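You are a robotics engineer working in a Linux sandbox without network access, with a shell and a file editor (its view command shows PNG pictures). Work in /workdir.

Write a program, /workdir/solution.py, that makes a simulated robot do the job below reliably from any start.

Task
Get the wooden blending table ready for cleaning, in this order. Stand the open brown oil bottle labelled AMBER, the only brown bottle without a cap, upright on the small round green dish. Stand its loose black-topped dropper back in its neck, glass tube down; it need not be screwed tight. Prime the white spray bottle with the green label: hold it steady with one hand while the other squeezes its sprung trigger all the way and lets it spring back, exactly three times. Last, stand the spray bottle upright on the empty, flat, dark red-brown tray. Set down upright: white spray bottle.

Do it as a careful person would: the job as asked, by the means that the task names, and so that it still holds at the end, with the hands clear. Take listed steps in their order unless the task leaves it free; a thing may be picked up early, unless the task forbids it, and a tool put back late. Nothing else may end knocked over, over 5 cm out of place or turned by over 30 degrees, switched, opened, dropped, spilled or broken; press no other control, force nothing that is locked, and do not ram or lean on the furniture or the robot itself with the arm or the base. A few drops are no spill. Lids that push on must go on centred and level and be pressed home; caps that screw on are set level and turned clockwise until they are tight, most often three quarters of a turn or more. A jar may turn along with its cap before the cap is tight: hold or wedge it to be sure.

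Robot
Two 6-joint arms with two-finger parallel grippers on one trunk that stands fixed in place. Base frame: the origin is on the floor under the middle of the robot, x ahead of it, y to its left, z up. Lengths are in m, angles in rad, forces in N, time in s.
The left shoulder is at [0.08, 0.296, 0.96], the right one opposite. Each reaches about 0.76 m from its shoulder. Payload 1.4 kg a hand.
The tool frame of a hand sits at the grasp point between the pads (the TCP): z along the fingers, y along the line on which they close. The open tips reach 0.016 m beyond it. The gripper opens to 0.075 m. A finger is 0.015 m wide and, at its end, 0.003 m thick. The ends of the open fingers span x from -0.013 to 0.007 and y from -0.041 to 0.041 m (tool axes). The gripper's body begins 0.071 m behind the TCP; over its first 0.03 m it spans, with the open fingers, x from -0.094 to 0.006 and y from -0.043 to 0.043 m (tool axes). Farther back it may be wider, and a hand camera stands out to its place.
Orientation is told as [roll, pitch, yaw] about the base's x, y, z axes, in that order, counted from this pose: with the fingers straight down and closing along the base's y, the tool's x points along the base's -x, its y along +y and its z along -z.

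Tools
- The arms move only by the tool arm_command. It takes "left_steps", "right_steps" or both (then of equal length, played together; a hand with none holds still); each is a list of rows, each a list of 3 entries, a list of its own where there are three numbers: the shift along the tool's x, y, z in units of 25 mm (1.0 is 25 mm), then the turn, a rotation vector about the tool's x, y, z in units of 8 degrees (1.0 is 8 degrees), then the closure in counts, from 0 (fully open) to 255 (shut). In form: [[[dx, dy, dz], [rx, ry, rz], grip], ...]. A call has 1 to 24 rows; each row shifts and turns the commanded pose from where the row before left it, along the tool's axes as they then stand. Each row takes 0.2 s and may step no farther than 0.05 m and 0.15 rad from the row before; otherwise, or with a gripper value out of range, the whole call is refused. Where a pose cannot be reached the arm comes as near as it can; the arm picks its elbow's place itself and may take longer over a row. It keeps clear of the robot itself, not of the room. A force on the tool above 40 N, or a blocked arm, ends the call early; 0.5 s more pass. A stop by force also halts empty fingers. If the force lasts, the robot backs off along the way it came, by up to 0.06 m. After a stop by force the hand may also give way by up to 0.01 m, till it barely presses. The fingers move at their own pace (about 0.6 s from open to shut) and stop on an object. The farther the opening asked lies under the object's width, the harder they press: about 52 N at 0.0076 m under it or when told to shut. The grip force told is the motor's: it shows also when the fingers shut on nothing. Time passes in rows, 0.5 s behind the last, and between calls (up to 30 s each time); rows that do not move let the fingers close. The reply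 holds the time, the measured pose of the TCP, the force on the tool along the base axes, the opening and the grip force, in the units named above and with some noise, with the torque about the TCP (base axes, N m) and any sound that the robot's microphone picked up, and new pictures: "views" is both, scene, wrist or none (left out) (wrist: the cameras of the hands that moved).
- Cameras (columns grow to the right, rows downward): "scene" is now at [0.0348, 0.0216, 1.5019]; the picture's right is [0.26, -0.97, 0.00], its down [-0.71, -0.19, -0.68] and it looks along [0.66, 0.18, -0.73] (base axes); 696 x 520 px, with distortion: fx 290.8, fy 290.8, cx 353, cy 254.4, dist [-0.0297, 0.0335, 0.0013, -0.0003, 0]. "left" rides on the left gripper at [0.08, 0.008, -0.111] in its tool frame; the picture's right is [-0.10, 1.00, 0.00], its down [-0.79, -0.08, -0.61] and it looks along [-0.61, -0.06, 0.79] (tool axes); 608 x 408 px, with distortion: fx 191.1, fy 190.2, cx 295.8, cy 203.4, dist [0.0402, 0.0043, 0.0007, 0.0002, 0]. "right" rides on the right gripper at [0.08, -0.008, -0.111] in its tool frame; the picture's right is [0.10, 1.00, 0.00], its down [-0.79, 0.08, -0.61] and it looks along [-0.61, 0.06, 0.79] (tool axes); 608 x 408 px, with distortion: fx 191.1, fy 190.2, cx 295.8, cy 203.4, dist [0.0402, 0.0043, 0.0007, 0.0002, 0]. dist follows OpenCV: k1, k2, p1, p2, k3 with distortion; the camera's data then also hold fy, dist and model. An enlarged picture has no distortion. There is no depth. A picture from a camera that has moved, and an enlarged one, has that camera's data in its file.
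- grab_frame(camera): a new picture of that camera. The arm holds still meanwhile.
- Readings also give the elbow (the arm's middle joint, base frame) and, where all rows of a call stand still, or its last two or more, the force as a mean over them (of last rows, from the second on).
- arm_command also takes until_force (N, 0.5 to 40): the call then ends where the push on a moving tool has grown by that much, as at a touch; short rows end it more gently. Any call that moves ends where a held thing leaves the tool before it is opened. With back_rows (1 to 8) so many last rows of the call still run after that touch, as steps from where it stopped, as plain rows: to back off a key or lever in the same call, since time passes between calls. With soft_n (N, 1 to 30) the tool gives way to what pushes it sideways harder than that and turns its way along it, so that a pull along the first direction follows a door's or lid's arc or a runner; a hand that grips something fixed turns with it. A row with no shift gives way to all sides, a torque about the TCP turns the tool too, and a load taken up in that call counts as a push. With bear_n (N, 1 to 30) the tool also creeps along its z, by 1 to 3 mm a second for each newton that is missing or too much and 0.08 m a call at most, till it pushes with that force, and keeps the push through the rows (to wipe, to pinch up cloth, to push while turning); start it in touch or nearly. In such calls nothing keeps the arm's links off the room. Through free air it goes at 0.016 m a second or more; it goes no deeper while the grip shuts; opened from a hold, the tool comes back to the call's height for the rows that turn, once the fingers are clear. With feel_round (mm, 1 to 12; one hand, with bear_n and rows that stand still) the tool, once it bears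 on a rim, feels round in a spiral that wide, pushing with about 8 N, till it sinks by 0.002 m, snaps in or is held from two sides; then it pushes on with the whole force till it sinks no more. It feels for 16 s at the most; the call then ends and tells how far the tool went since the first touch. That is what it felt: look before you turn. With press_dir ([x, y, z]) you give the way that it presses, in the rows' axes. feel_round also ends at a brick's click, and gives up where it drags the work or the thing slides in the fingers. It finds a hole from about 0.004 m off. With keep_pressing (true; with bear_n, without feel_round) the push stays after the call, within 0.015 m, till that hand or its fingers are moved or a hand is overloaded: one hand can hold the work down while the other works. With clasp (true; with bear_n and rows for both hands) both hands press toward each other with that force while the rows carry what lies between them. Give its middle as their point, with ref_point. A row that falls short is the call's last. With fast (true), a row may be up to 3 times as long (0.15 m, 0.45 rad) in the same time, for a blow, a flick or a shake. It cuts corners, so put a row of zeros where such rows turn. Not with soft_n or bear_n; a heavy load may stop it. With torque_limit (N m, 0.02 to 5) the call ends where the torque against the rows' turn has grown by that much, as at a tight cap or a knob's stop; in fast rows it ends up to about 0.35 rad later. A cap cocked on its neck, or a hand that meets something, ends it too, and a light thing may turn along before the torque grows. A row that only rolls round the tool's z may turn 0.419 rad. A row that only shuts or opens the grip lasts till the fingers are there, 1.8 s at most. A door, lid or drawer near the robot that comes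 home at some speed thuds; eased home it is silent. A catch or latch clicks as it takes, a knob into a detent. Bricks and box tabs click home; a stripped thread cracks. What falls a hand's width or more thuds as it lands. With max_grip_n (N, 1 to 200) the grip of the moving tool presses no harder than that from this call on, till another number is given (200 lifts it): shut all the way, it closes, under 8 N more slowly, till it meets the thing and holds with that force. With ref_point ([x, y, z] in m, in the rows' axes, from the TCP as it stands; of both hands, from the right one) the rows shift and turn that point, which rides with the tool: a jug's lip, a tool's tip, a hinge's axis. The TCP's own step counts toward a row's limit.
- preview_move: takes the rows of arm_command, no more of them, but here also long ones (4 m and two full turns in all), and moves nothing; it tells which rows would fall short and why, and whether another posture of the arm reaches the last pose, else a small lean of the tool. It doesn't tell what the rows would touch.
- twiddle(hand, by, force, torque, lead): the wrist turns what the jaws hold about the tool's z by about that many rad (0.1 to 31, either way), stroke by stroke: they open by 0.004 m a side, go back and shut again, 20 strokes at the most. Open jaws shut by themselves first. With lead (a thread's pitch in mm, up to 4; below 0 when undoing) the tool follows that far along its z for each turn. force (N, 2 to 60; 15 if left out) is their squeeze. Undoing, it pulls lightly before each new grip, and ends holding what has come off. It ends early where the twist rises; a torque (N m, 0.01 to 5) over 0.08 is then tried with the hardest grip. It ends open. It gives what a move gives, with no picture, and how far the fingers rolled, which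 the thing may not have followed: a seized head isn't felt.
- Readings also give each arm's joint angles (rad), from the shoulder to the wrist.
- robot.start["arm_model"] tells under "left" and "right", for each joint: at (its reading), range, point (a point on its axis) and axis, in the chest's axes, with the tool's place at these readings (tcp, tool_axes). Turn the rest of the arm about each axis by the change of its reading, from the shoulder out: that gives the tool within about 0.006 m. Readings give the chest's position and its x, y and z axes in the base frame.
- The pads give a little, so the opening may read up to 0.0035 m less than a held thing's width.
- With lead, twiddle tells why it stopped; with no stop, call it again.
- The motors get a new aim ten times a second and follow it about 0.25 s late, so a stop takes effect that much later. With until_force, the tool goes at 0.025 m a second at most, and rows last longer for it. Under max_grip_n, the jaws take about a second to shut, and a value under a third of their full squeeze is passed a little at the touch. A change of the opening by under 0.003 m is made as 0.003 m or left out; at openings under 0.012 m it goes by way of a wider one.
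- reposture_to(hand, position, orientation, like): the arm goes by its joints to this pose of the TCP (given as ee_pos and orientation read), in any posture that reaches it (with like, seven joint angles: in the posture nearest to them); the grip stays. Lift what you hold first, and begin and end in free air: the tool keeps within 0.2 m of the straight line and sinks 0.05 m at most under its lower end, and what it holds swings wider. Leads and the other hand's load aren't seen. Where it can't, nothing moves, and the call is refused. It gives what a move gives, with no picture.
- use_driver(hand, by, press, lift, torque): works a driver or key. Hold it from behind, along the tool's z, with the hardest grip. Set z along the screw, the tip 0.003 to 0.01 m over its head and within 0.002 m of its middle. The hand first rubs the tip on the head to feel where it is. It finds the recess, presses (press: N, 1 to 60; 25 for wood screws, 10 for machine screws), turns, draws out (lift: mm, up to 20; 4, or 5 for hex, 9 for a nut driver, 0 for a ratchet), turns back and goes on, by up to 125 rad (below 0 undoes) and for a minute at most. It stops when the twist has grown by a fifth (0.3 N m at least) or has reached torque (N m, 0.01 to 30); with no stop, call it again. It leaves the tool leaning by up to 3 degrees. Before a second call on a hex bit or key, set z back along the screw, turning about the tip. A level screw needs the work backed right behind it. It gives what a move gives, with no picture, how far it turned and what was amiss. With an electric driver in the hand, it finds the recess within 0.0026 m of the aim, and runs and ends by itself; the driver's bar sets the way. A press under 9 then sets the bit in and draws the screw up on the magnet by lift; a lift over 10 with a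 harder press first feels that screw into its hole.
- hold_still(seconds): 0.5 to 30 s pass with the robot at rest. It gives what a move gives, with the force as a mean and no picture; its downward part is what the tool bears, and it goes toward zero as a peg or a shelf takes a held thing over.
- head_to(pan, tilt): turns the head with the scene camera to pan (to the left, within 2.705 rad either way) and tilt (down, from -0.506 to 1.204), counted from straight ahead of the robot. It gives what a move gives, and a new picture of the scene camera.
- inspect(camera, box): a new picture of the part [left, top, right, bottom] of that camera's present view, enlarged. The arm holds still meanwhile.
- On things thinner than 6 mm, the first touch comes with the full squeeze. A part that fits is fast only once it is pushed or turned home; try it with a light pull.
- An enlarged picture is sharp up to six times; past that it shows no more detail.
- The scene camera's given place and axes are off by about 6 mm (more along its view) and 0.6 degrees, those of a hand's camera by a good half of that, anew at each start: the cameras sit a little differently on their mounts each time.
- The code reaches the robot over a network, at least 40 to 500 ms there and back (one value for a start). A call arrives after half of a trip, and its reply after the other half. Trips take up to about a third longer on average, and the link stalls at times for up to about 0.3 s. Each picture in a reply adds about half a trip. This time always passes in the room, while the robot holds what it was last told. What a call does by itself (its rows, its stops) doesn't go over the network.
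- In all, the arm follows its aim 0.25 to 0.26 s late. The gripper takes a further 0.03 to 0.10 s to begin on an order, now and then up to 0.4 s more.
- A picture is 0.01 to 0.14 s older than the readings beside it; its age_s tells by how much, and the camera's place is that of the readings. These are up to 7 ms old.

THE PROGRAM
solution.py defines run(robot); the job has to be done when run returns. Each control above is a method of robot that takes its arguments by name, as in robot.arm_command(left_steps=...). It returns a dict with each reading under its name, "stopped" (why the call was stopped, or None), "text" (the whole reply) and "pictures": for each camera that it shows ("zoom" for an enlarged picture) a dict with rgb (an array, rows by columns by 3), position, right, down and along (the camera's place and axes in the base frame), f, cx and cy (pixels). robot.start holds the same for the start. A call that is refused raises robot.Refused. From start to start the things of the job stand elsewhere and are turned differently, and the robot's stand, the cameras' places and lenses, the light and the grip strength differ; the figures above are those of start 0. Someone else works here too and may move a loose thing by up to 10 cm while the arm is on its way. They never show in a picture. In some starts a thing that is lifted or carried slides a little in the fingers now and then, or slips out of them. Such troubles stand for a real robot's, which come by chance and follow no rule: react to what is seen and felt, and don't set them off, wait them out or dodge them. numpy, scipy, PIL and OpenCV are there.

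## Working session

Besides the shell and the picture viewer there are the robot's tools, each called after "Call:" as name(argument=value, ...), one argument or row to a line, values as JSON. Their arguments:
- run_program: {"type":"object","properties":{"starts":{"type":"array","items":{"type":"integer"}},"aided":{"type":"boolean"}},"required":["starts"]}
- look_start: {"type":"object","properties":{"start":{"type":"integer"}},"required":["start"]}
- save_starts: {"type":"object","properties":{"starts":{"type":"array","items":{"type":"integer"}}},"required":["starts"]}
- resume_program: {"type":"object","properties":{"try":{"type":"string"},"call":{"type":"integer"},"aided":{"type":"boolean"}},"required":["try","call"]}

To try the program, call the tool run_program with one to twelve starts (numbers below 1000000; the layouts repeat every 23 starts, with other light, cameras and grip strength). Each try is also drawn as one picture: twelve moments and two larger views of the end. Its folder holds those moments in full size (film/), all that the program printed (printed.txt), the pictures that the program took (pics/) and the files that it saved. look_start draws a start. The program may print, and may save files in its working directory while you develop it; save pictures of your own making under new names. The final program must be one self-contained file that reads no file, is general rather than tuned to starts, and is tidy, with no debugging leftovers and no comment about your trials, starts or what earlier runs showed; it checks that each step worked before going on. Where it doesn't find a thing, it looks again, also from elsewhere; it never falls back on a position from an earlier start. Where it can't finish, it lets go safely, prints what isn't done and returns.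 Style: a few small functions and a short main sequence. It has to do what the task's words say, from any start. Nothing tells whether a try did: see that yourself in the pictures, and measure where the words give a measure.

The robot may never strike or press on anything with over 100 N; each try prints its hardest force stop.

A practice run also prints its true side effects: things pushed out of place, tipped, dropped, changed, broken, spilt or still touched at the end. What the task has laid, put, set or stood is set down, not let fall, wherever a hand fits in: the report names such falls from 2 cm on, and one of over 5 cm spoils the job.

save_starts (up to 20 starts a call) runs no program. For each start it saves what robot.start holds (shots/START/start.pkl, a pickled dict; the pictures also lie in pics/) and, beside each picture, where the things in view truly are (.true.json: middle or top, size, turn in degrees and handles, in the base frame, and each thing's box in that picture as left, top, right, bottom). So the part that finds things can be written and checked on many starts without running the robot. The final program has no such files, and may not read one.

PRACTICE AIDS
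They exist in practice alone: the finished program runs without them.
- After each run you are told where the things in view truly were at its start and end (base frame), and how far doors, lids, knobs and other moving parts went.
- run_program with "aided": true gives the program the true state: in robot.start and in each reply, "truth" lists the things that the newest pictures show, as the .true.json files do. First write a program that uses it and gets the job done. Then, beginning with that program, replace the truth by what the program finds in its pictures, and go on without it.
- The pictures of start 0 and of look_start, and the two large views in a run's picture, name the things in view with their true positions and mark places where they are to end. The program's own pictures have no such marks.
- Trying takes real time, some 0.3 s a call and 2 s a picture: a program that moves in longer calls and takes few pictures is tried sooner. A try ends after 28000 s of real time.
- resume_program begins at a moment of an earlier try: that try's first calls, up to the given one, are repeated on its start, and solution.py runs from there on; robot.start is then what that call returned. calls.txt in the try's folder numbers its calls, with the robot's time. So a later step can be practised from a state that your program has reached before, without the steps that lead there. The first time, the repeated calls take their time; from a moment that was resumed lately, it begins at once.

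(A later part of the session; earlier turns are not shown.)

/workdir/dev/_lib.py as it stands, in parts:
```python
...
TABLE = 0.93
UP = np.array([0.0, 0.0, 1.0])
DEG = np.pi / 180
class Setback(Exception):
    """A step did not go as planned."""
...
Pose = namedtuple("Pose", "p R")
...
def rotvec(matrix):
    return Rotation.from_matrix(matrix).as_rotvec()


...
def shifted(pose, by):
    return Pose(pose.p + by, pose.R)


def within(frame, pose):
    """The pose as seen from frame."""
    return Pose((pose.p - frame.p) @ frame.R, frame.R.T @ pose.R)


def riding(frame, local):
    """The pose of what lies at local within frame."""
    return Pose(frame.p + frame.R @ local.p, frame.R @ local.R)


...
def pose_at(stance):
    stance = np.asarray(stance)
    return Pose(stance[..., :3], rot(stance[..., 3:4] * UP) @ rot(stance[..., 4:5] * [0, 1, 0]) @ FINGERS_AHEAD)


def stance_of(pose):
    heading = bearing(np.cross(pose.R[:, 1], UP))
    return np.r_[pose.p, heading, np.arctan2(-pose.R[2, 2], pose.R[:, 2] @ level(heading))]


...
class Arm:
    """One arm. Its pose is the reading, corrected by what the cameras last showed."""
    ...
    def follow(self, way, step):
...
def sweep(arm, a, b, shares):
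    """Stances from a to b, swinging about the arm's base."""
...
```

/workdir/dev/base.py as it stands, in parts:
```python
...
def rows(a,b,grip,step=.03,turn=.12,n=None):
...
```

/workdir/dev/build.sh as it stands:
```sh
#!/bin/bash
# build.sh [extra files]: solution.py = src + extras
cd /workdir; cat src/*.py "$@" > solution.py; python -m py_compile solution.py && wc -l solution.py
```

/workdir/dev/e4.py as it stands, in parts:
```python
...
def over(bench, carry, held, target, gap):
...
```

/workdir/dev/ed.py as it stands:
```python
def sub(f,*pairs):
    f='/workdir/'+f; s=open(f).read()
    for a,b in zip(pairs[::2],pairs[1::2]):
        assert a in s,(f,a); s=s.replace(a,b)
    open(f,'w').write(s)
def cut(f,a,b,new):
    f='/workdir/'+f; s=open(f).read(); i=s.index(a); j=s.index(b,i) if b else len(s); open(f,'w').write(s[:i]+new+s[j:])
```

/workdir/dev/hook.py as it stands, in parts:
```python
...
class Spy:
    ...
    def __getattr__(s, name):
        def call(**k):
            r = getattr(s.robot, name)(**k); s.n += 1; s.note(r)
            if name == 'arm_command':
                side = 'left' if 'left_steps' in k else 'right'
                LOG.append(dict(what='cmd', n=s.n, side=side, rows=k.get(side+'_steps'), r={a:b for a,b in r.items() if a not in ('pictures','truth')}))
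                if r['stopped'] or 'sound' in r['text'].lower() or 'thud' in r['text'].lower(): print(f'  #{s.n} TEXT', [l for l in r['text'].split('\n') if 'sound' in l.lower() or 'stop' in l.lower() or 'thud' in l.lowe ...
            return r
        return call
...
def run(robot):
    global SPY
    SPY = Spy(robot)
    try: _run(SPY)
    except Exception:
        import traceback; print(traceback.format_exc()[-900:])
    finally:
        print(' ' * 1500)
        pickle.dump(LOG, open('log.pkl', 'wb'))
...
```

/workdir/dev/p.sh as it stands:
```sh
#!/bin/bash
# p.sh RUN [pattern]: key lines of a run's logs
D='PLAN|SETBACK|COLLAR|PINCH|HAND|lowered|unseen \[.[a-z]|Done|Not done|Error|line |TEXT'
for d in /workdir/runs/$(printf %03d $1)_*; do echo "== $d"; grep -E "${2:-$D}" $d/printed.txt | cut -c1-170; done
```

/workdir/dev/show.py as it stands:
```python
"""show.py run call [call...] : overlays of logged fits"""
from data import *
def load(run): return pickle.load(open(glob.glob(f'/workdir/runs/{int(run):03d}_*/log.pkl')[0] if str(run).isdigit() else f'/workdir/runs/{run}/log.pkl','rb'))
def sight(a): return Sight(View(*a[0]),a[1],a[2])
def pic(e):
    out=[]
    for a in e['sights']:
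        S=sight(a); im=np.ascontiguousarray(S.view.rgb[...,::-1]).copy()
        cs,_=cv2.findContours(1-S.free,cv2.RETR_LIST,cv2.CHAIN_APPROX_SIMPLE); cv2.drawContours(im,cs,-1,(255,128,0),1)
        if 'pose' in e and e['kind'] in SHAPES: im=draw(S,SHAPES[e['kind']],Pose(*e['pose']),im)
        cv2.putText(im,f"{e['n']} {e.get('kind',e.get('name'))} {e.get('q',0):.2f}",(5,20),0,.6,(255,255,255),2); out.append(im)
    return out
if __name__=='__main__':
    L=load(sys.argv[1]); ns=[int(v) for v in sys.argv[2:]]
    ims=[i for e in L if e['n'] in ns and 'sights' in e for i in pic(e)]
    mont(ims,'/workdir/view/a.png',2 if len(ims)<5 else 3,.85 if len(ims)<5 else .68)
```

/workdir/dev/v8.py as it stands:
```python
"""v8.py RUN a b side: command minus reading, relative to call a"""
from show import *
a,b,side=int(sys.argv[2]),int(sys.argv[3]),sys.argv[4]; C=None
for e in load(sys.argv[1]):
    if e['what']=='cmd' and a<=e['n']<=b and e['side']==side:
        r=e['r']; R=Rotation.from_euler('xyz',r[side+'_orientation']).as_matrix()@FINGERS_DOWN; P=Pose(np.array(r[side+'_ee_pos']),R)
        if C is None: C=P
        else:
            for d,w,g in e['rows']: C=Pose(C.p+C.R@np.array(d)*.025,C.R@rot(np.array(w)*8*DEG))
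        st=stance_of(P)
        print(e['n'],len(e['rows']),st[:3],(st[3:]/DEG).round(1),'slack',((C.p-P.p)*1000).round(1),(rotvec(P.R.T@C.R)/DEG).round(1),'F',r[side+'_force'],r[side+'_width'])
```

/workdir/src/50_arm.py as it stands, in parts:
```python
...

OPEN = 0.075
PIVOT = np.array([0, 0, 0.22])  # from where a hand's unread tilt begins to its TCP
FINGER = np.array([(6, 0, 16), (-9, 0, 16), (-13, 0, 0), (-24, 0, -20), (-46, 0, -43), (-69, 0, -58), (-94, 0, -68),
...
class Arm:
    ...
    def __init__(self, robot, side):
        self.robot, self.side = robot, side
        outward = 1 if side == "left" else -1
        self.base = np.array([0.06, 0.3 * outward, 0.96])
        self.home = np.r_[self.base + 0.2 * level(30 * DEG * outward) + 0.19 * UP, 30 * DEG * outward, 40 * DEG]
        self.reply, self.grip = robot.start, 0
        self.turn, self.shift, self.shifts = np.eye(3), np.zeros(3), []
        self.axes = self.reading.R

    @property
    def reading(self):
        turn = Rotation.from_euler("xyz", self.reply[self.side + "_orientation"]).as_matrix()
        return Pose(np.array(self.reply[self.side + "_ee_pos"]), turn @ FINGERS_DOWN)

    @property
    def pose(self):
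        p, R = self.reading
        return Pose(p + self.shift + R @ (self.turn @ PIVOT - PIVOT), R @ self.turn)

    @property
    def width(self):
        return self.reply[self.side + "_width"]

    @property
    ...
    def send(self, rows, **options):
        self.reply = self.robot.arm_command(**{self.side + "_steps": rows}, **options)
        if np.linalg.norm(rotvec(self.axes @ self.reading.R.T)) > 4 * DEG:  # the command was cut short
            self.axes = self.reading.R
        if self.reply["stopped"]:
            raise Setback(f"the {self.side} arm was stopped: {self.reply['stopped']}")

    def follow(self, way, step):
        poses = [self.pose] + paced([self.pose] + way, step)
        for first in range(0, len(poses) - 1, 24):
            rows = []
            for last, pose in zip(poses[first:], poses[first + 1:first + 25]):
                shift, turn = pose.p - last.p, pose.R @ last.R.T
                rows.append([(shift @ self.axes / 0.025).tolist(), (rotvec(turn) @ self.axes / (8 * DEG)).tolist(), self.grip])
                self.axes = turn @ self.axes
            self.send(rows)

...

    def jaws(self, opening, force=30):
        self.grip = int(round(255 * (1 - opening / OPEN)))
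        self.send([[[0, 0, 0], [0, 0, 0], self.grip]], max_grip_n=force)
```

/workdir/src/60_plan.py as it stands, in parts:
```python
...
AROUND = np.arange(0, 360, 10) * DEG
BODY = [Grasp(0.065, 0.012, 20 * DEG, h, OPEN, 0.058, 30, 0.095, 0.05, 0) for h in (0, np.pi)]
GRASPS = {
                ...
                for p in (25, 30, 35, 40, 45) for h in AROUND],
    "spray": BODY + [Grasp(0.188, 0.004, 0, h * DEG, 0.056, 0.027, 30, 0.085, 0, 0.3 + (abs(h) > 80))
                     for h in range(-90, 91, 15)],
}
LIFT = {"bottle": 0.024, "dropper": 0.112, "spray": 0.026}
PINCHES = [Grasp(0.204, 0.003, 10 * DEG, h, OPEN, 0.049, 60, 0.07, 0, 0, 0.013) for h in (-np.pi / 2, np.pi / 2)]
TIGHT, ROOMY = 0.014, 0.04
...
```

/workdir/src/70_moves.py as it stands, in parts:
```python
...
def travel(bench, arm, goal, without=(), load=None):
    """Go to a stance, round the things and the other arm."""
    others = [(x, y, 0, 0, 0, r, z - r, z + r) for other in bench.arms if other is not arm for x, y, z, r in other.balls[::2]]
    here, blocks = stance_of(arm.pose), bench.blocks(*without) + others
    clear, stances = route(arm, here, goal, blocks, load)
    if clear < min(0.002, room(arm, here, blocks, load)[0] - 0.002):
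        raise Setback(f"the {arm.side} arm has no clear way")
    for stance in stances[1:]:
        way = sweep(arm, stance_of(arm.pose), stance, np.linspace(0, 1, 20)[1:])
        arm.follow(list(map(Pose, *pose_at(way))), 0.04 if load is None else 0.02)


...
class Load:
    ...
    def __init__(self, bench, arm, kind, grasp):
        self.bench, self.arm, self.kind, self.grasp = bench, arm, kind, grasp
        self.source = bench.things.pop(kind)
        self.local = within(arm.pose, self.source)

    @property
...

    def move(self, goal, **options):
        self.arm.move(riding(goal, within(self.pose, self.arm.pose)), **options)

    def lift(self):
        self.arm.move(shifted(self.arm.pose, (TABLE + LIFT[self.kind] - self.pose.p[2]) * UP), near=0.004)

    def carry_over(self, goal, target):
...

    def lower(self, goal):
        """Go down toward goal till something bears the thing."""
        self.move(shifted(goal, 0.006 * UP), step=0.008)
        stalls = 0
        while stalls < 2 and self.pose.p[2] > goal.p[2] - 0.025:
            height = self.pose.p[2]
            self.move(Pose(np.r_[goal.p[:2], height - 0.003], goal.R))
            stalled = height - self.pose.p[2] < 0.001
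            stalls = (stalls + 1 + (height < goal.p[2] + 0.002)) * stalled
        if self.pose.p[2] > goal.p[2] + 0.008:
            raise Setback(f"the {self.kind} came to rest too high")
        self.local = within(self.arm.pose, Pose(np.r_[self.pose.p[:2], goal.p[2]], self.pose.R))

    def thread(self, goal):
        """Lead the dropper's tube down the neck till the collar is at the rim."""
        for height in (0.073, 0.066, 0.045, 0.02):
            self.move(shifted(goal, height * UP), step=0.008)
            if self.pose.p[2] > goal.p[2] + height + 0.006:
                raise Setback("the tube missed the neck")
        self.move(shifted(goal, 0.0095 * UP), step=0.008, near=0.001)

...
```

```bash
cd /workdir
python - <<'E'
import sys; sys.path.insert(0,'dev')
from ed import *
sub('src/50_arm.py',
'''        self.axes = self.reading.R

    @property
    def reading''','''        self.command = self.reading

    @property
    def reading''',
'''        if np.linalg.norm(rotvec(self.axes @ self.reading.R.T)) > 4 * DEG:  # the command was cut short
            self.axes = self.reading.R
''','''        astray = self.grip < SHUT and np.linalg.norm(rotvec(self.lead.R)) > 4 * DEG
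        if astray or self.reply["stopped"]:  # the command was cut short
            self.command = self.reading
''',
'''                shift, turn = pose.p - last.p, pose.R @ last.R.T
                rows.append([(shift @ self.axes / 0.025).tolist(), (rotvec(turn) @ self.axes / (8 * DEG)).tolist(), self.grip])
                self.axes = turn @ self.axes
''','''                shift, turn, axes = pose.p - last.p, pose.R @ last.R.T, self.command.R
                rows.append([(shift @ axes / 0.025).tolist(), (rotvec(turn) @ axes / (8 * DEG)).tolist(), self.grip])
                self.command = Pose(self.command.p + shift, turn @ axes)
''',
'''    @property
    def width(self):''','''    @property
    def lead(self):
        """How far the command lies ahead of the tool; it grows with the load on the soft joints."""
        return within(self.reading, self.command)

    @property
    def width(self):''',
'''    def jaws(self, opening, force=30):
        self.grip = int(round(255 * (1 - opening / OPEN)))''','''    def ease(self, goal, lead):
        """Go toward goal while the command falls back to the given lead, so that a support takes the load over."""
        rest = riding(self.reading, lead)
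        self.move(Pose(goal.p + rest.p - self.command.p, rest.R @ self.command.R.T @ goal.R), step=0.008)

    def jaws(self, opening, force=30):
        self.grip = int(round(SHUT * (1 - opening / OPEN)))''',
'OPEN = 0.075\n','OPEN, SHUT = 0.075, 255\n')
sub('src/70_moves.py',
'''        self.local = within(arm.pose, self.source)
''','''        self.local, self.unloaded = within(arm.pose, self.source), arm.lead
''',
'''    def move(self, goal, **options):
        self.arm.move(riding(goal, within(self.pose, self.arm.pose)), **options)

    def lift(self):
        self.arm.move(shifted(self.arm.pose, (TABLE + LIFT[self.kind] - self.pose.p[2]) * UP), near=0.004)
''','''    def hand_for(self, goal):
        return riding(goal, within(self.pose, self.arm.pose))

    def move(self, goal, **options):
        self.arm.move(self.hand_for(goal), **options)

    def lift(self):
        """Take the weight up little by little, so that the thing stays upright, then raise it."""
        start = self.pose
        for _ in range(20):
            if self.pose.p[2] < start.p[2] + 0.006 and self.held:
                self.move(shifted(start, 0.012 * UP))
        self.move(Pose(np.r_[start.p[:2], TABLE + LIFT[self.kind]], start.R), near=0.004)
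''')
cut('src/70_moves.py','    def lower(self, goal):','    def thread(self','''    def lower(self, goal):
        """Go down till something bears the thing."""
        self.move(shifted(goal, 0.006 * UP), step=0.008, near=0.004)
        self.arm.ease(self.hand_for(shifted(goal, -0.005 * UP)), self.unloaded)
        rest = self.pose
        self.local = within(self.arm.pose, Pose(np.r_[rest.p[:2], goal.p[2]], rest.R))
        if rest.p[2] > goal.p[2] + 0.008:
            raise Setback(f"the {self.kind} came to rest too high")

''')
sub('src/60_plan.py','"spray": 0.026}','"spray": 0.03}','0.058, 30, 0.095, 0.05, 0)','0.058, 45, 0.095, 0.05, 0)','0.056, 0.027, 30, 0.085','0.056, 0.029, 45, 0.085',
 'OPEN, 0.049, 60','OPEN, 0.05, 60')
E
dev/build.sh dev/hook.py dev/res.py; python - <<'E'
import sys; sys.path.insert(0,'/workdir/dev')
from show import *
L=load(18)
seen=set()
for e in L:
    if e['what']=='cmd':
        for l in e['r']['text'].split('\n'):
            k=''.join(c for c in l if c.isalpha())[:30]
            if k not in seen: seen.add(k); print(e['n'],l[:200])
E
```

```text
1434 solution.py
9 time_s: 107.8
9 left_ee_pos: [0.2467, 0.3985, 1.1427]
9 left_orientation: [-0.033, -0.843, 0.56]
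9 left_force: [-0.8, 0.3, -2.3]
9 left_mean force: [-0.37, 0.08, -2.74]
9 left_torque: [0.03, -0.01, -0.02]
9 left_width: 0.0559
9 left_gripper_force: 0.1
9 left_joint angles: [-0.473, -0.621, 0.0, 1.742, 1.178, 1.6, 0.058]
9 left_elbow: [-0.059, 0.2391, 1.175]
9 right_ee_pos: [0.2329, -0.3996, 1.1498]
9 right_orientation: [-0.002, -0.866, -0.513]
9 right_force: [-0.5, -0.5, 0.1]
9 right_mean force: [-0.26, -0.36, 0.29]
9 right_torque: [-0.01, 0.03, 0.03]
9 right_width: 0.075
9 right_gripper_force: 0.1
9 right_joint angles: [-0.527, -0.658, 0.0, 1.728, 1.206, 1.562, -0.009]
9 right_elbow: [-0.0622, -0.229, 1.1691]
9 left joints allow a turn about the tool's z of: [2.443, -2.269]
9 chest position: [0.0001, 0.0001, 0.96]
9 chest axes: [[1.0, 0.0, 0.0], [0.0, 1.0, 0.0], [0.0, 0.0, 1.0]]
9 head pan, tilt: [0.049, 0.801]
49 right joints allow a turn about the tool's z of: [2.269, -2.269]
75 heard: click
150 heard: thud
```

Call:
resume_program(
  try="016_start11",
  call=101,
  aided=true,
)

```text
start 11: the program ran to its end; ended at 274 s after 154 calls; force stops 0; side effects: none; picture: runs/019_start11/film.png
truly, at the start (base frame, m): dropper bottle middle [0.644, 0.179, 0.977], turned -80.0 degrees; card dish middle [0.455, 0.234, 0.935], turned -131.0 degrees; dropper cap middle [0.57, 0.3, 0.985], turned -90.0 degrees; trigger bottle of glass cleaner middle [0.562, 0.023, 1.065], turned 103.0 degrees; spray bottle trigger middle [0.57, -0.013, 1.155], turned to -0.0 degrees (shut 0.0, open 20.0); card tray middle [0.473, -0.235, 0.936], turned 3.0 degrees; dropper bottle middle [0.712, 0.257, 0.977], turned -43.0 degrees; dropper bottle middle [0.718, 0.306, 0.977], turned -133.0 degrees; dropper bottle middle [0.718, 0.359, 0.977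], turned 72.0 degrees; dropper bottle middle [0.677, 0.501, 0.977], turned -126.0 degrees; dropper cap middle [0.712, 0.257, 1.004], turned -43.0 degrees; dropper cap middle [0.718, 0.306, 1.004], turned -133.0 degrees; dropper cap middle [0.718, 0.359, 1.004], turned 72.0 degrees; dropper cap middle [0.677, 0.501, 1.004], turned -126.0 degrees
truly, at the end (base frame, m): dropper bottle middle [0.456, 0.233, 0.981], turned -90.0 degrees; card dish middle [0.455, 0.234, 0.935], turned -131.0 degrees; dropper cap middle [0.456, 0.233, 1.01], turned -109.0 degrees; trigger bottle of glass cleaner middle [0.466, -0.235, 1.071], turned 2.0 degrees; spray bottle trigger middle [0.429, -0.236, 1.161], turned to -0.0 degrees (shut 0.0, open 20.0); card tray middle [0.473, -0.235, 0.936], turned 3.0 degrees
truly, parts that move: spray bottle trigger turns from 0 (shut) to 20 (open) degrees: -0 at the start, -0 to 20 on the way, -0 at the end
79 -guess [ 1.  -0.9  0. ] -true [ 0.2 -1.8 -2.7] lean 0.3/1 yaw -177/-177
#140 t256 REL est [  1.1  -2.6 150.2] err [ 8.1 -0.6 -2.8]
#140 t256 lower from [ 1.5 -2.  17.2]
#142 t262 lowered to [-1.3 -0.2  0. ]
#144 t262   locate spray q0.70 -guess [-1.5  1.1 -0.1] -true [-2.2 -0.6  0.2] lean 0.1/0 yaw -178/-178
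#144 t262   fit spray q0.85 -guess [-2.4  0.4 -0.1] -true [-2.7 -0.7  0.2] lean 0.3/0 yaw -178/-178
#144 t262 REL est [ -1.9   0.4 135.1] err [5.1 0.4 0.1]
#150 t272   locate spray q0.72 -guess [0.1 0.1 0.1] -true [-0.7 -1.  -1.8] lean 0.0/0 yaw -178/-178
#151 t272   locate dropper q0.68 -guess [-1.3  0.3  0. ] -true [-3.9 -2.5 -0.5] lean 0.0/0
#152 t272   locate bottle q0.67 -guess [-1.3  0.5  0. ] -true [-4.3 -2.6  0.1] lean 0.0/0
#153 t272   locate dish q0.79 -guess [-1.2  0.5 -0. ] -true [-3.8 -2.7 -0. ] lean 0.0/0
#154 t272   locate tray q0.62 -guess [-0.7  1.   0. ] -true [-8.5 -0.1  0.1] lean 0.0/0 yaw 3/-177
#154 t272 SURVEY unseen [] gone [] edge 0.38 clutter 23
Done.
```

```bash
cd /workdir && python - <<'E'
import sys; sys.path.insert(0,'/workdir/dev')
from show import *
for run in (18,19):
  for e in load(run):
    if e['what']=='cmd' and 'heard' in e['r']['text']: print(run,e['n'],e['side'],{k:v for k,v in e['r'].items() if 'hear' in k or 'sound' in k},e['r'][e['side']+'_width'])
E
dev/p.sh 19; grep -E "fit spray" runs/019_start11/printed.txt; python dev/v8.py 19 115 147 right
```

```text
18 75 left {'heard': 'click'} 0.0522
18 79 left {'heard': 'click'} 0.052
18 83 left {'heard': 'click'} 0.0517
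18 150 right {'heard': 'thud'} 0.075
19 81 left {'heard': 'click'} 0.052
19 85 left {'heard': 'click'} 0.0517
19 89 left {'heard': 'click'} 0.0517
== /workdir/runs/019_start11
#8 t103 PLAN spray -> None left z0.188 p0 h-1->-60 [0.556 0.024] [ 0.45 -0.03]
#14 t114 HAND left shift [-22.4  -2.4   1.5] turn [ 0.3 -1.8 -0.2]
#44 t151 lowered to [-4.1 -0.7  0. ]
#58 t167 HAND right shift [-9.6 -3.  -3.3] turn [-0.5 -0.9 -1. ]
#71 t184 HAND left shift [-21.7   4.5   1.4] turn [-0.1 -2.2  2.2]
#82 t194 PINCH 0.052 20.0 [0.454, -0.036, 1.066] 2 39.0
#84 t195 PINCH 0.075 -0.0 [0.456, -0.036, 1.066] 2 38.0
#86 t197 PINCH 0.0517 20.0 [0.455, -0.037, 1.066] 2 39.0
#88 t198 PINCH 0.0747 -0.0 [0.457, -0.037, 1.066] 2 38.0
#90 t200 PINCH 0.0517 20.0 [0.455, -0.037, 1.066] 2 38.0
#92 t201 PINCH 0.0747 -0.0 [0.457, -0.037, 1.066] 2 38.0
#106 t221 PLAN spray -> tray right z0.065 p20 h38->3 [ 0.45  -0.036] [ 0.465 -0.236]
#111 t228 HAND right shift [-9.7 -2.9 -2.1] turn [-0.5 -1.  -0.9]
#142 t262 lowered to [-1.3 -0.2  0. ]
Done.
#35 t138   fit spray q0.89 -guess [ 8.2 -2.   0.2] -true [-1.7  0.2 -2.7] lean 13.6/14 yaw -133/-133
#42 t145   fit spray q0.83 -guess [-0.5  0.9  0. ] -true [-1.1  0.2 -1.5] lean 0.3/0 yaw -134/-135
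#133 t251   fit spray q0.82 -guess [1.1 1.2 0.1] -true [-0.6 -1.7 -1.8] lean 4.3/5 yaw -174/-174
#140 t256   fit spray q0.79 -guess [ 1.  -0.9  0. ] -true [ 0.2 -1.8 -2.7] lean 0.3/1 yaw -177/-177
#144 t262   fit spray q0.85 -guess [-2.4  0.4 -0.1] -true [-2.7 -0.7  0.2] lean 0.3/0 yaw -178/-178
115 11 [ 0.449 -0.045  0.988] [38.2 21.6] slack [0. 0. 0.] [0. 0. 0.] F [-4.2, -2.7, 0.5] 0.075
116 1 [ 0.451 -0.043  0.993] [37.7 20.9] slack [-0.4 -0.4 -0. ] [0.1 0.1 0.2] F [-3.3, -3.1, -0.6] 0.075
117 1 [ 0.45  -0.041  0.994] [37.7 20.7] slack [ 0.  -1.9 -0.7] [0.1 0.4 0. ] F [0.3, -0.3, 1.2] 0.0564
118 2 [ 0.45  -0.041  0.996] [37.6 21.6] slack [ 0.1 -1.3  9.9] [ 0.1 -0.6 -0.1] F [-0.4, -0.7, -4.7] 0.0564
119 2 [ 0.45  -0.042  0.997] [37.6 22.6] slack [ 0.8  0.1 19.3] [ 0.1 -2.5 -0.3] F [-2.3, -0.9, -7.1] 0.0564
120 2 [ 0.448 -0.043  0.997] [37.6 22.8] slack [ 3.4  2.  28. ] [ 0.  -4.6 -0.5] F [5.6, 1.8, -3.8] 0.0564
121 2 [ 0.447 -0.043  0.997] [37.6 22.5] slack [ 6.5  4.1 36.8] [ 0.1 -6.5 -0.7] F [0.4, -0.9, -5.1] 0.0564
122 1 [ 0.447 -0.043  0.998] [37.6 22.6] slack [ 9.3  6.3 45.3] [ 0.1 -8.4 -1. ] F [2.9, 0.7, -5.6] 0.0564
123 2 [ 0.448 -0.043  0.998] [37.5 22.5] slack [11.9  8.4 53.6] [ -0.  -10.2  -1.3] F [-0.7, -0.8, -5.2] 0.0564
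124 1 [ 0.448 -0.043  0.998] [37.5 22.4] slack [14.5 10.2 61.3] [ -0.1 -12.   -1.5] F [-0.5, -0.6, -6.1] 0.0564
125 1 [ 0.448 -0.043  0.999] [37.5 22.3] slack [16.9 12.  68.7] [ -0.2 -13.6  -1.8] F [-0.2, -0.1, -5.6] 0.0564
126 1 [ 0.449 -0.042  1.002] [37.6 21.4] slack [17.8 12.5 72.9] [ -0.3 -14.3  -1.9] F [2.5, 0.8, -5.3] 0.0564
127 3 [ 0.452 -0.039  1.012] [37.7 21.2] slack [15.9 10.9 84.7] [ -0.3 -14.8  -2. ] F [0.3, -1.2, -12.2] 0.0564
128 2 [ 0.453 -0.04   1.02 ] [37.6 21.3] slack [13.5 10.1 88.6] [ -0.4 -15.4  -2. ] F [4.1, 3.4, -8.2] 0.0564
129 1 [ 0.451 -0.04   1.026] [37.6 20.7] slack [12.5  9.2 86.9] [ -0.4 -15.5  -1.9] F [3.8, 1.3, -6.8] 0.0564
130 15 [ 0.462 -0.226  1.04 ] [ 4.2 18.7] slack [12.5 -1.1 72.1] [  0.6 -13.5   2.8] F [4.0, 2.8, -5.7] 0.0564
134 3 [ 0.457 -0.238  1.022] [ 0.2 20.5] slack [18.9 -0.4 69.4] [ -0.3 -13.8   3.1] F [0.7, 0.4, -5.2] 0.0564
135 1 [ 0.462 -0.238  1.018] [ 0.7 20.6] slack [20.2  0.5 70. ] [ -0.6 -14.1   2.6] F [-1.8, -1.1, -4.3] 0.0564
136 1 [ 0.464 -0.237  1.02 ] [ 0.9 19.8] slack [19.5  0.5 68.9] [ -0.7 -13.7   2.3] F [2.3, 0.1, -4.3] 0.0564
137 1 [ 0.464 -0.237  1.019] [ 0.9 20. ] slack [18.5  1.3 68.5] [ -0.8 -13.4   2.2] F [-1.5, 0.4, -6.0] 0.0564
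138 1 [ 0.464 -0.237  1.019] [ 1. 20.] slack [17.8  1.6 68.5] [ -0.8 -13.1   2.1] F [0.7, 1.6, -5.1] 0.0564
141 3 [ 0.46  -0.236  1.009] [ 1.1 20.7] slack [19.9  2.4 67.1] [ -0.7 -13.6   2.2] F [-0.4, -1.9, -5.8] 0.0564
142 16 [ 0.462 -0.235  0.999] [ 0.8 20.7] slack [ 2.  -1.4 -1. ] [-0.  -0.5 -0.3] F [-5.0, -0.7, 2.7] 0.0564
145 1 [ 0.462 -0.236  0.999] [ 0.7 20.7] slack [ 2.2 -0.6 -0.9] [-0.1 -0.5 -0.3] F [-0.2, 0.2, -0.5] 0.075
146 11 [ 0.372 -0.235  1.049] [ 1.2 19.4] slack [-3.5 -2.7 -0.7] [ 0.3  0.8 -0.2] F [1.6, -1.4, 0.7] 0.075
147 5 [ 0.262 -0.288  1.095] [-7.3 28.2] slack [-3.5 -1.5  3. ] [ 0.3  0.3 -0.1] F [1.1, -3.5, -3.4] 0.075
```

```bash
cd /workdir && python dev/v8.py 19 18 47 left; sed -n 8,22p runs/019_start11/printed.txt; python dev/show.py 19 35 42 133 144
```

```text
18 9 [0.572 0.028 1.108] [-1.  2.] slack [0. 0. 0.] [0. 0. 0.] F [-6.9, 5.0, -2.5] 0.0559
19 1 [0.573 0.028 1.108] [-1.2  2.3] slack [-0.3  0.2  0.1] [-0.2 -0.3 -0. ] F [0.5, -1.5, 1.2] 0.0315
20 2 [0.573 0.028 1.108] [-1.2  3.4] slack [-0.2  0.6 12. ] [-0.2 -1.4 -0.2] F [-4.5, 3.4, -2.9] 0.0315
21 2 [0.572 0.027 1.109] [-1.2  3.9] slack [-0.1  1.3 23.2] [-0.2 -3.  -0.7] F [-0.9, 0.4, -1.4] 0.0315
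22 2 [0.573 0.028 1.109] [-1.4  4. ] slack [-0.6  1.8 34.3] [-0.4 -4.7 -1.2] F [-6.0, 3.9, -6.3] 0.0315
23 2 [0.572 0.027 1.11 ] [-1.5  4. ] slack [-0.6  2.9 44.7] [-0.6 -6.4 -2.3] F [-2.3, 1.7, -4.8] 0.0315
24 2 [0.572 0.028 1.111] [-1.4  3.8] slack [-0.6  3.3 54.4] [-0.8 -8.  -3.7] F [-2.6, 1.6, -3.8] 0.0315
25 2 [0.573 0.028 1.111] [-1.3  3.8] slack [-0.8  3.2 63.5] [-0.8 -9.5 -5.3] F [-1.4, 0.7, -7.1] 0.0315
26 2 [0.573 0.029 1.111] [-1.1  3.7] slack [-1.4  2.7 72.6] [ -0.7 -11.   -6.7] F [-4.8, 2.3, -8.6] 0.0315
27 2 [0.573 0.029 1.112] [-1.1  3.5] slack [-2.   2.3 80.5] [ -0.6 -12.2  -7.9] F [-1.1, 1.1, -6.2] 0.0315
28 1 [0.574 0.028 1.117] [-1.1  2.4] slack [-3.8  2.9 83.6] [ -0.5 -12.3  -8.6] F [-5.3, 3.5, -9.7] 0.0315
29 3 [0.576 0.027 1.133] [-0.9  2.2] slack [-7.1  4.2 88.6] [ -0.2 -12.2  -8.9] F [-9.2, 7.1, -12.3] 0.0315
30 1 [0.575 0.027 1.132] [-1.   3.1] slack [-9.4  5.2 94.9] [  0.1 -13.   -9.5] F [-0.5, -0.4, -10.4] 0.0315
31 1 [0.574 0.026 1.132] [-1.  3.] slack [-11.2   7.1 100.9] [  0.3 -13.7  -9.7] F [-1.8, 2.5, -12.3] 0.0315
32 1 [0.574 0.028 1.139] [-1.4  2.4] slack [-12.3   7.5 100.5] [  0.2 -13.8  -9.4] F [6.3, -6.3, -6.4] 0.0315
33 23 [ 0.468 -0.02   1.15 ] [-57.3   2.2] slack [-11.7   4.5  86. ] [  3.7 -13.    6.5] F [1.1, -0.3, -9.7] 0.0315
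36 8 [ 0.463 -0.023  1.137] [-61.7   2.4] slack [-10.4   0.7  80. ] [  1.  -12.4   8.9] F [4.6, -1.2, -5.9] 0.0315
37 2 [ 0.463 -0.027  1.13 ] [-60.1   3.3] slack [-8.7  1.2 82.2] [ -0.1 -12.8   8.4] F [2.4, -1.7, -7.7] 0.0315
38 1 [ 0.465 -0.027  1.128] [-58.9   3.5] slack [-8.8  1.3 86.2] [ -0.2 -13.5   8. ] F [3.9, -2.8, -7.1] 0.0315
39 1 [ 0.465 -0.027  1.128] [-58.8   3.5] slack [-9.   1.7 90.2] [ -0.1 -14.2   7.9] F [2.9, -0.8, -6.9] 0.0315
40 1 [ 0.465 -0.027  1.13 ] [-58.7   3.1] slack [-9.5  2.2 92.7] [  0.1 -14.5   7.9] F [1.8, -0.3, -7.2] 0.0315
43 3 [ 0.464 -0.028  1.123] [-58.9   2.4] slack [-9.9  1.8 89. ] [  0.6 -14.    8.1] F [4.1, -1.0, -3.6] 0.0315
44 20 [ 0.461 -0.029  1.108] [-59.5   3.1] slack [-0.7 -0.9 -1. ] [-0.4 -0.   0.7] F [-5.4, 3.2, -0.8] 0.0315
45 1 [ 0.46  -0.029  1.107] [-59.5   3.2] slack [-0.5 -0.4 -0.5] [-0.4 -0.1  0.8] F [-2.5, 2.1, 0.3] 0.0554
46 9 [0.421 0.042 1.107] [-59.4   2.7] slack [-4.9  2.  -0.7] [-0.3  0.4  0.7] F [2.4, -2.0, 0.9] 0.0554
47 20 [0.246 0.399 1.139] [31.6 41.2] slack [-6.1 -0.2  4.2] [-0.3 -0.6 -0.4] F [0.4, 0.2, -2.2] 0.0554
#8 t103 PLAN spray -> None left z0.188 p0 h-1->-60 [0.556 0.024] [ 0.45 -0.03]
#12 t114   locate spray q0.81 -guess [-0.1 -0.1 -0.1] -true [-5.9  0.7 -0.1] lean 0.0/0 yaw -76/-77
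#14 t114   locate spray q0.60 -guess [22.4  2.4 -1.5] -true [16.6  3.3 -1.5] lean 0.0/0 yaw -76/-77
#14 t114 HAND left shift [-22.4  -2.4   1.5] turn [ 0.3 -1.8 -0.2]
#17 t116   locate spray q0.48 -guess [-2.   0.5 -1.7] -true [-7.8  1.3 -1.8] lean 0.0/0 yaw -76/-77
#19 t120 shut left 0.0315 42.8 shift [-20.3  -2.9   3.2] turn [ 0.3 -2.   0. ]
#35 t138   locate spray q0.60 -guess [ 7.4  5.3 -0.2] -true [-1.5  3.4 -2.8] lean 13.1/14 yaw -132/-133
#35 t138   fit spray q0.89 -guess [ 8.2 -2.   0.2] -true [-1.7  0.2 -2.7] lean 13.6/14 yaw -133/-133
#42 t145   locate spray q0.73 -guess [-0.7  0.5  0. ] -true [-1.3  0.1 -1.6] lean 0.3/0 yaw -134/-135
#42 t145   fit spray q0.83 -guess [-0.5  0.9  0. ] -true [-1.1  0.2 -1.5] lean 0.3/0 yaw -134/-135
#42 t145 lower from [ 1.3  1.4 16.5]
#44 t151 lowered to [-4.1 -0.7  0. ]
#49 t160   locate spray q0.76 -guess [-7.   2.2 -0.1] -true [-3.  -0.7 -0.1] lean 0.0/0 yaw -139/-138
#50 t160   locate dropper q0.69 -guess [-0.4 -2.1  0. ] -true [-3.6 -4.1 -0.5] lean 0.0/0
#51 t160   locate bottle q0.67 -guess [-0.5 -2.2  0. ] -true [-4.1 -4.4  0. ] lean 0.0/0
```

View /workdir/view/a.png

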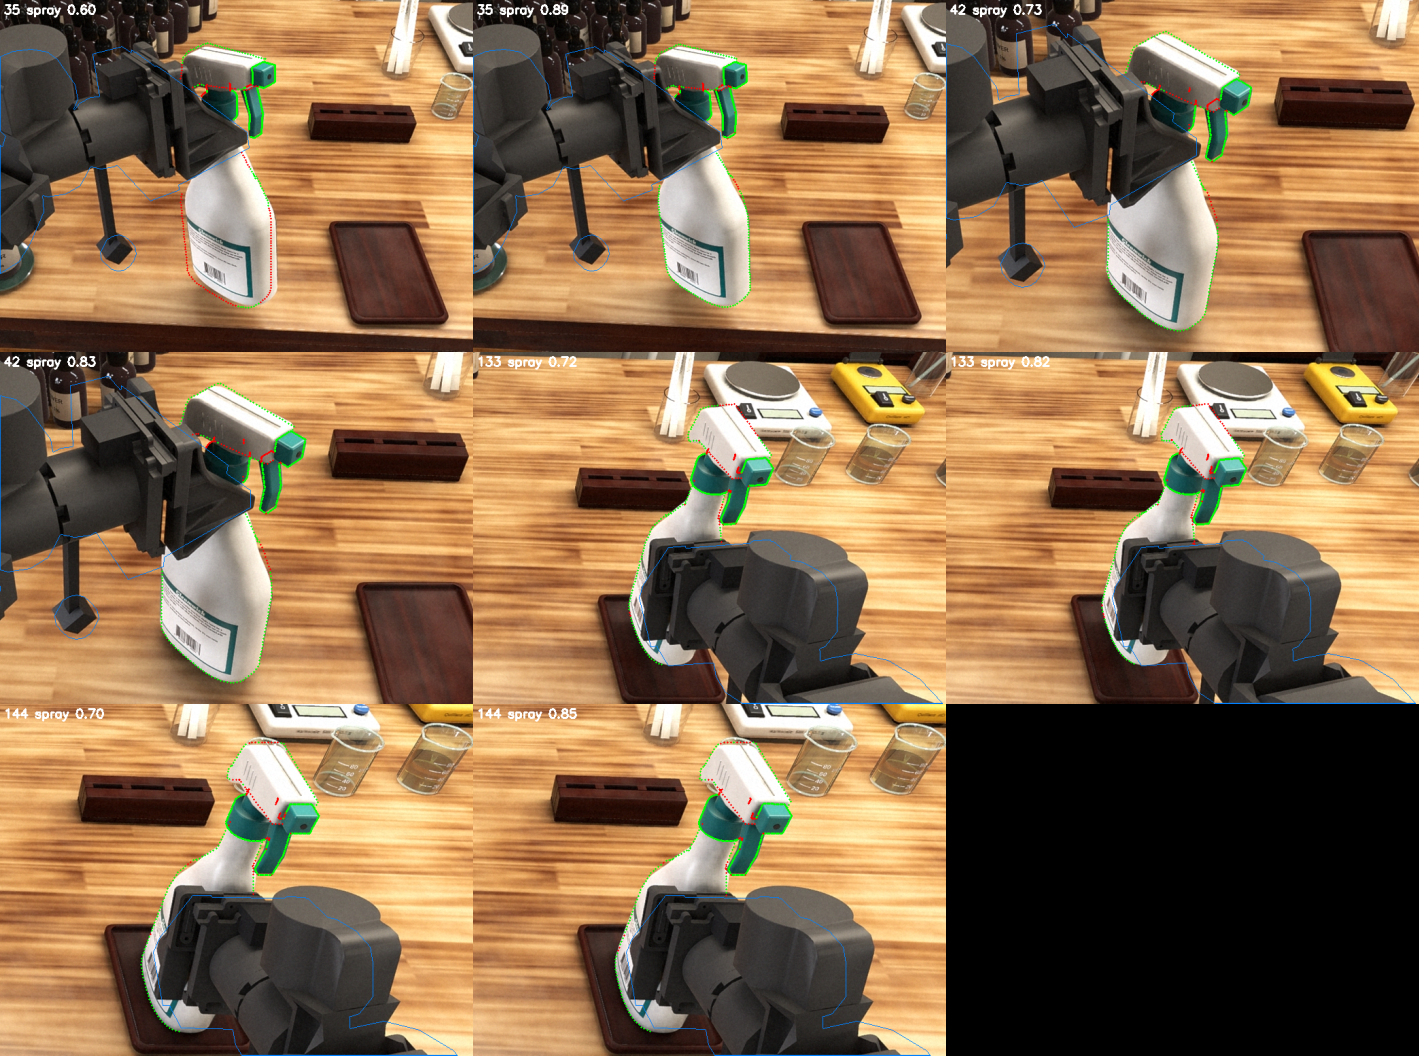

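```bash
cd /workdir
python - <<'E'
import sys; sys.path.insert(0,'dev')
from ed import *
sub('src/70_moves.py',
'''    for stance in stances[1:]:
        way = sweep(arm, stance_of(arm.pose), stance, np.linspace(0, 1, 20)[1:])
        arm.follow(list(map(Pose, *pose_at(way))), 0.04 if load is None else 0.02)
''','''    for a, b in zip(stances, stances[1:]):
        way = sweep(arm, a, b, np.linspace(0.05, 1, 20))
        legs = 1 if load is None else 1 + int(np.linalg.norm((way[-1] - way[0]) * [8, 8, 0, 3.5, 0]))
        for leg in np.array_split(way, legs):
            arm.follow(list(map(Pose, *pose_at(leg))), 0.04 if load is None else 0.02)
''')
sub('dev/hook.py',"if r['stopped'] or 'sound' in r['text'].lower() or 'thud' in r['text'].lower(): print(f'  #{s.n} TEXT', [l for l in r['text'].split('\\n') if 'sound' in l.lower() or 'stop' in l.lower() or 'thud' in l.lower()], r['stopped'])","pass",
"            return r\n        return call","            if r.get('stopped') or r.get('heard'): print(f'#{s.n} TEXT', r.get('heard'), r.get('stopped'))\n            return r\n        return call",
"print(' ' * 1500)","print('\\n' * 1500 + '.')")
E
dev/build.sh dev/hook.py
```

```text
1423 solution.py
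```

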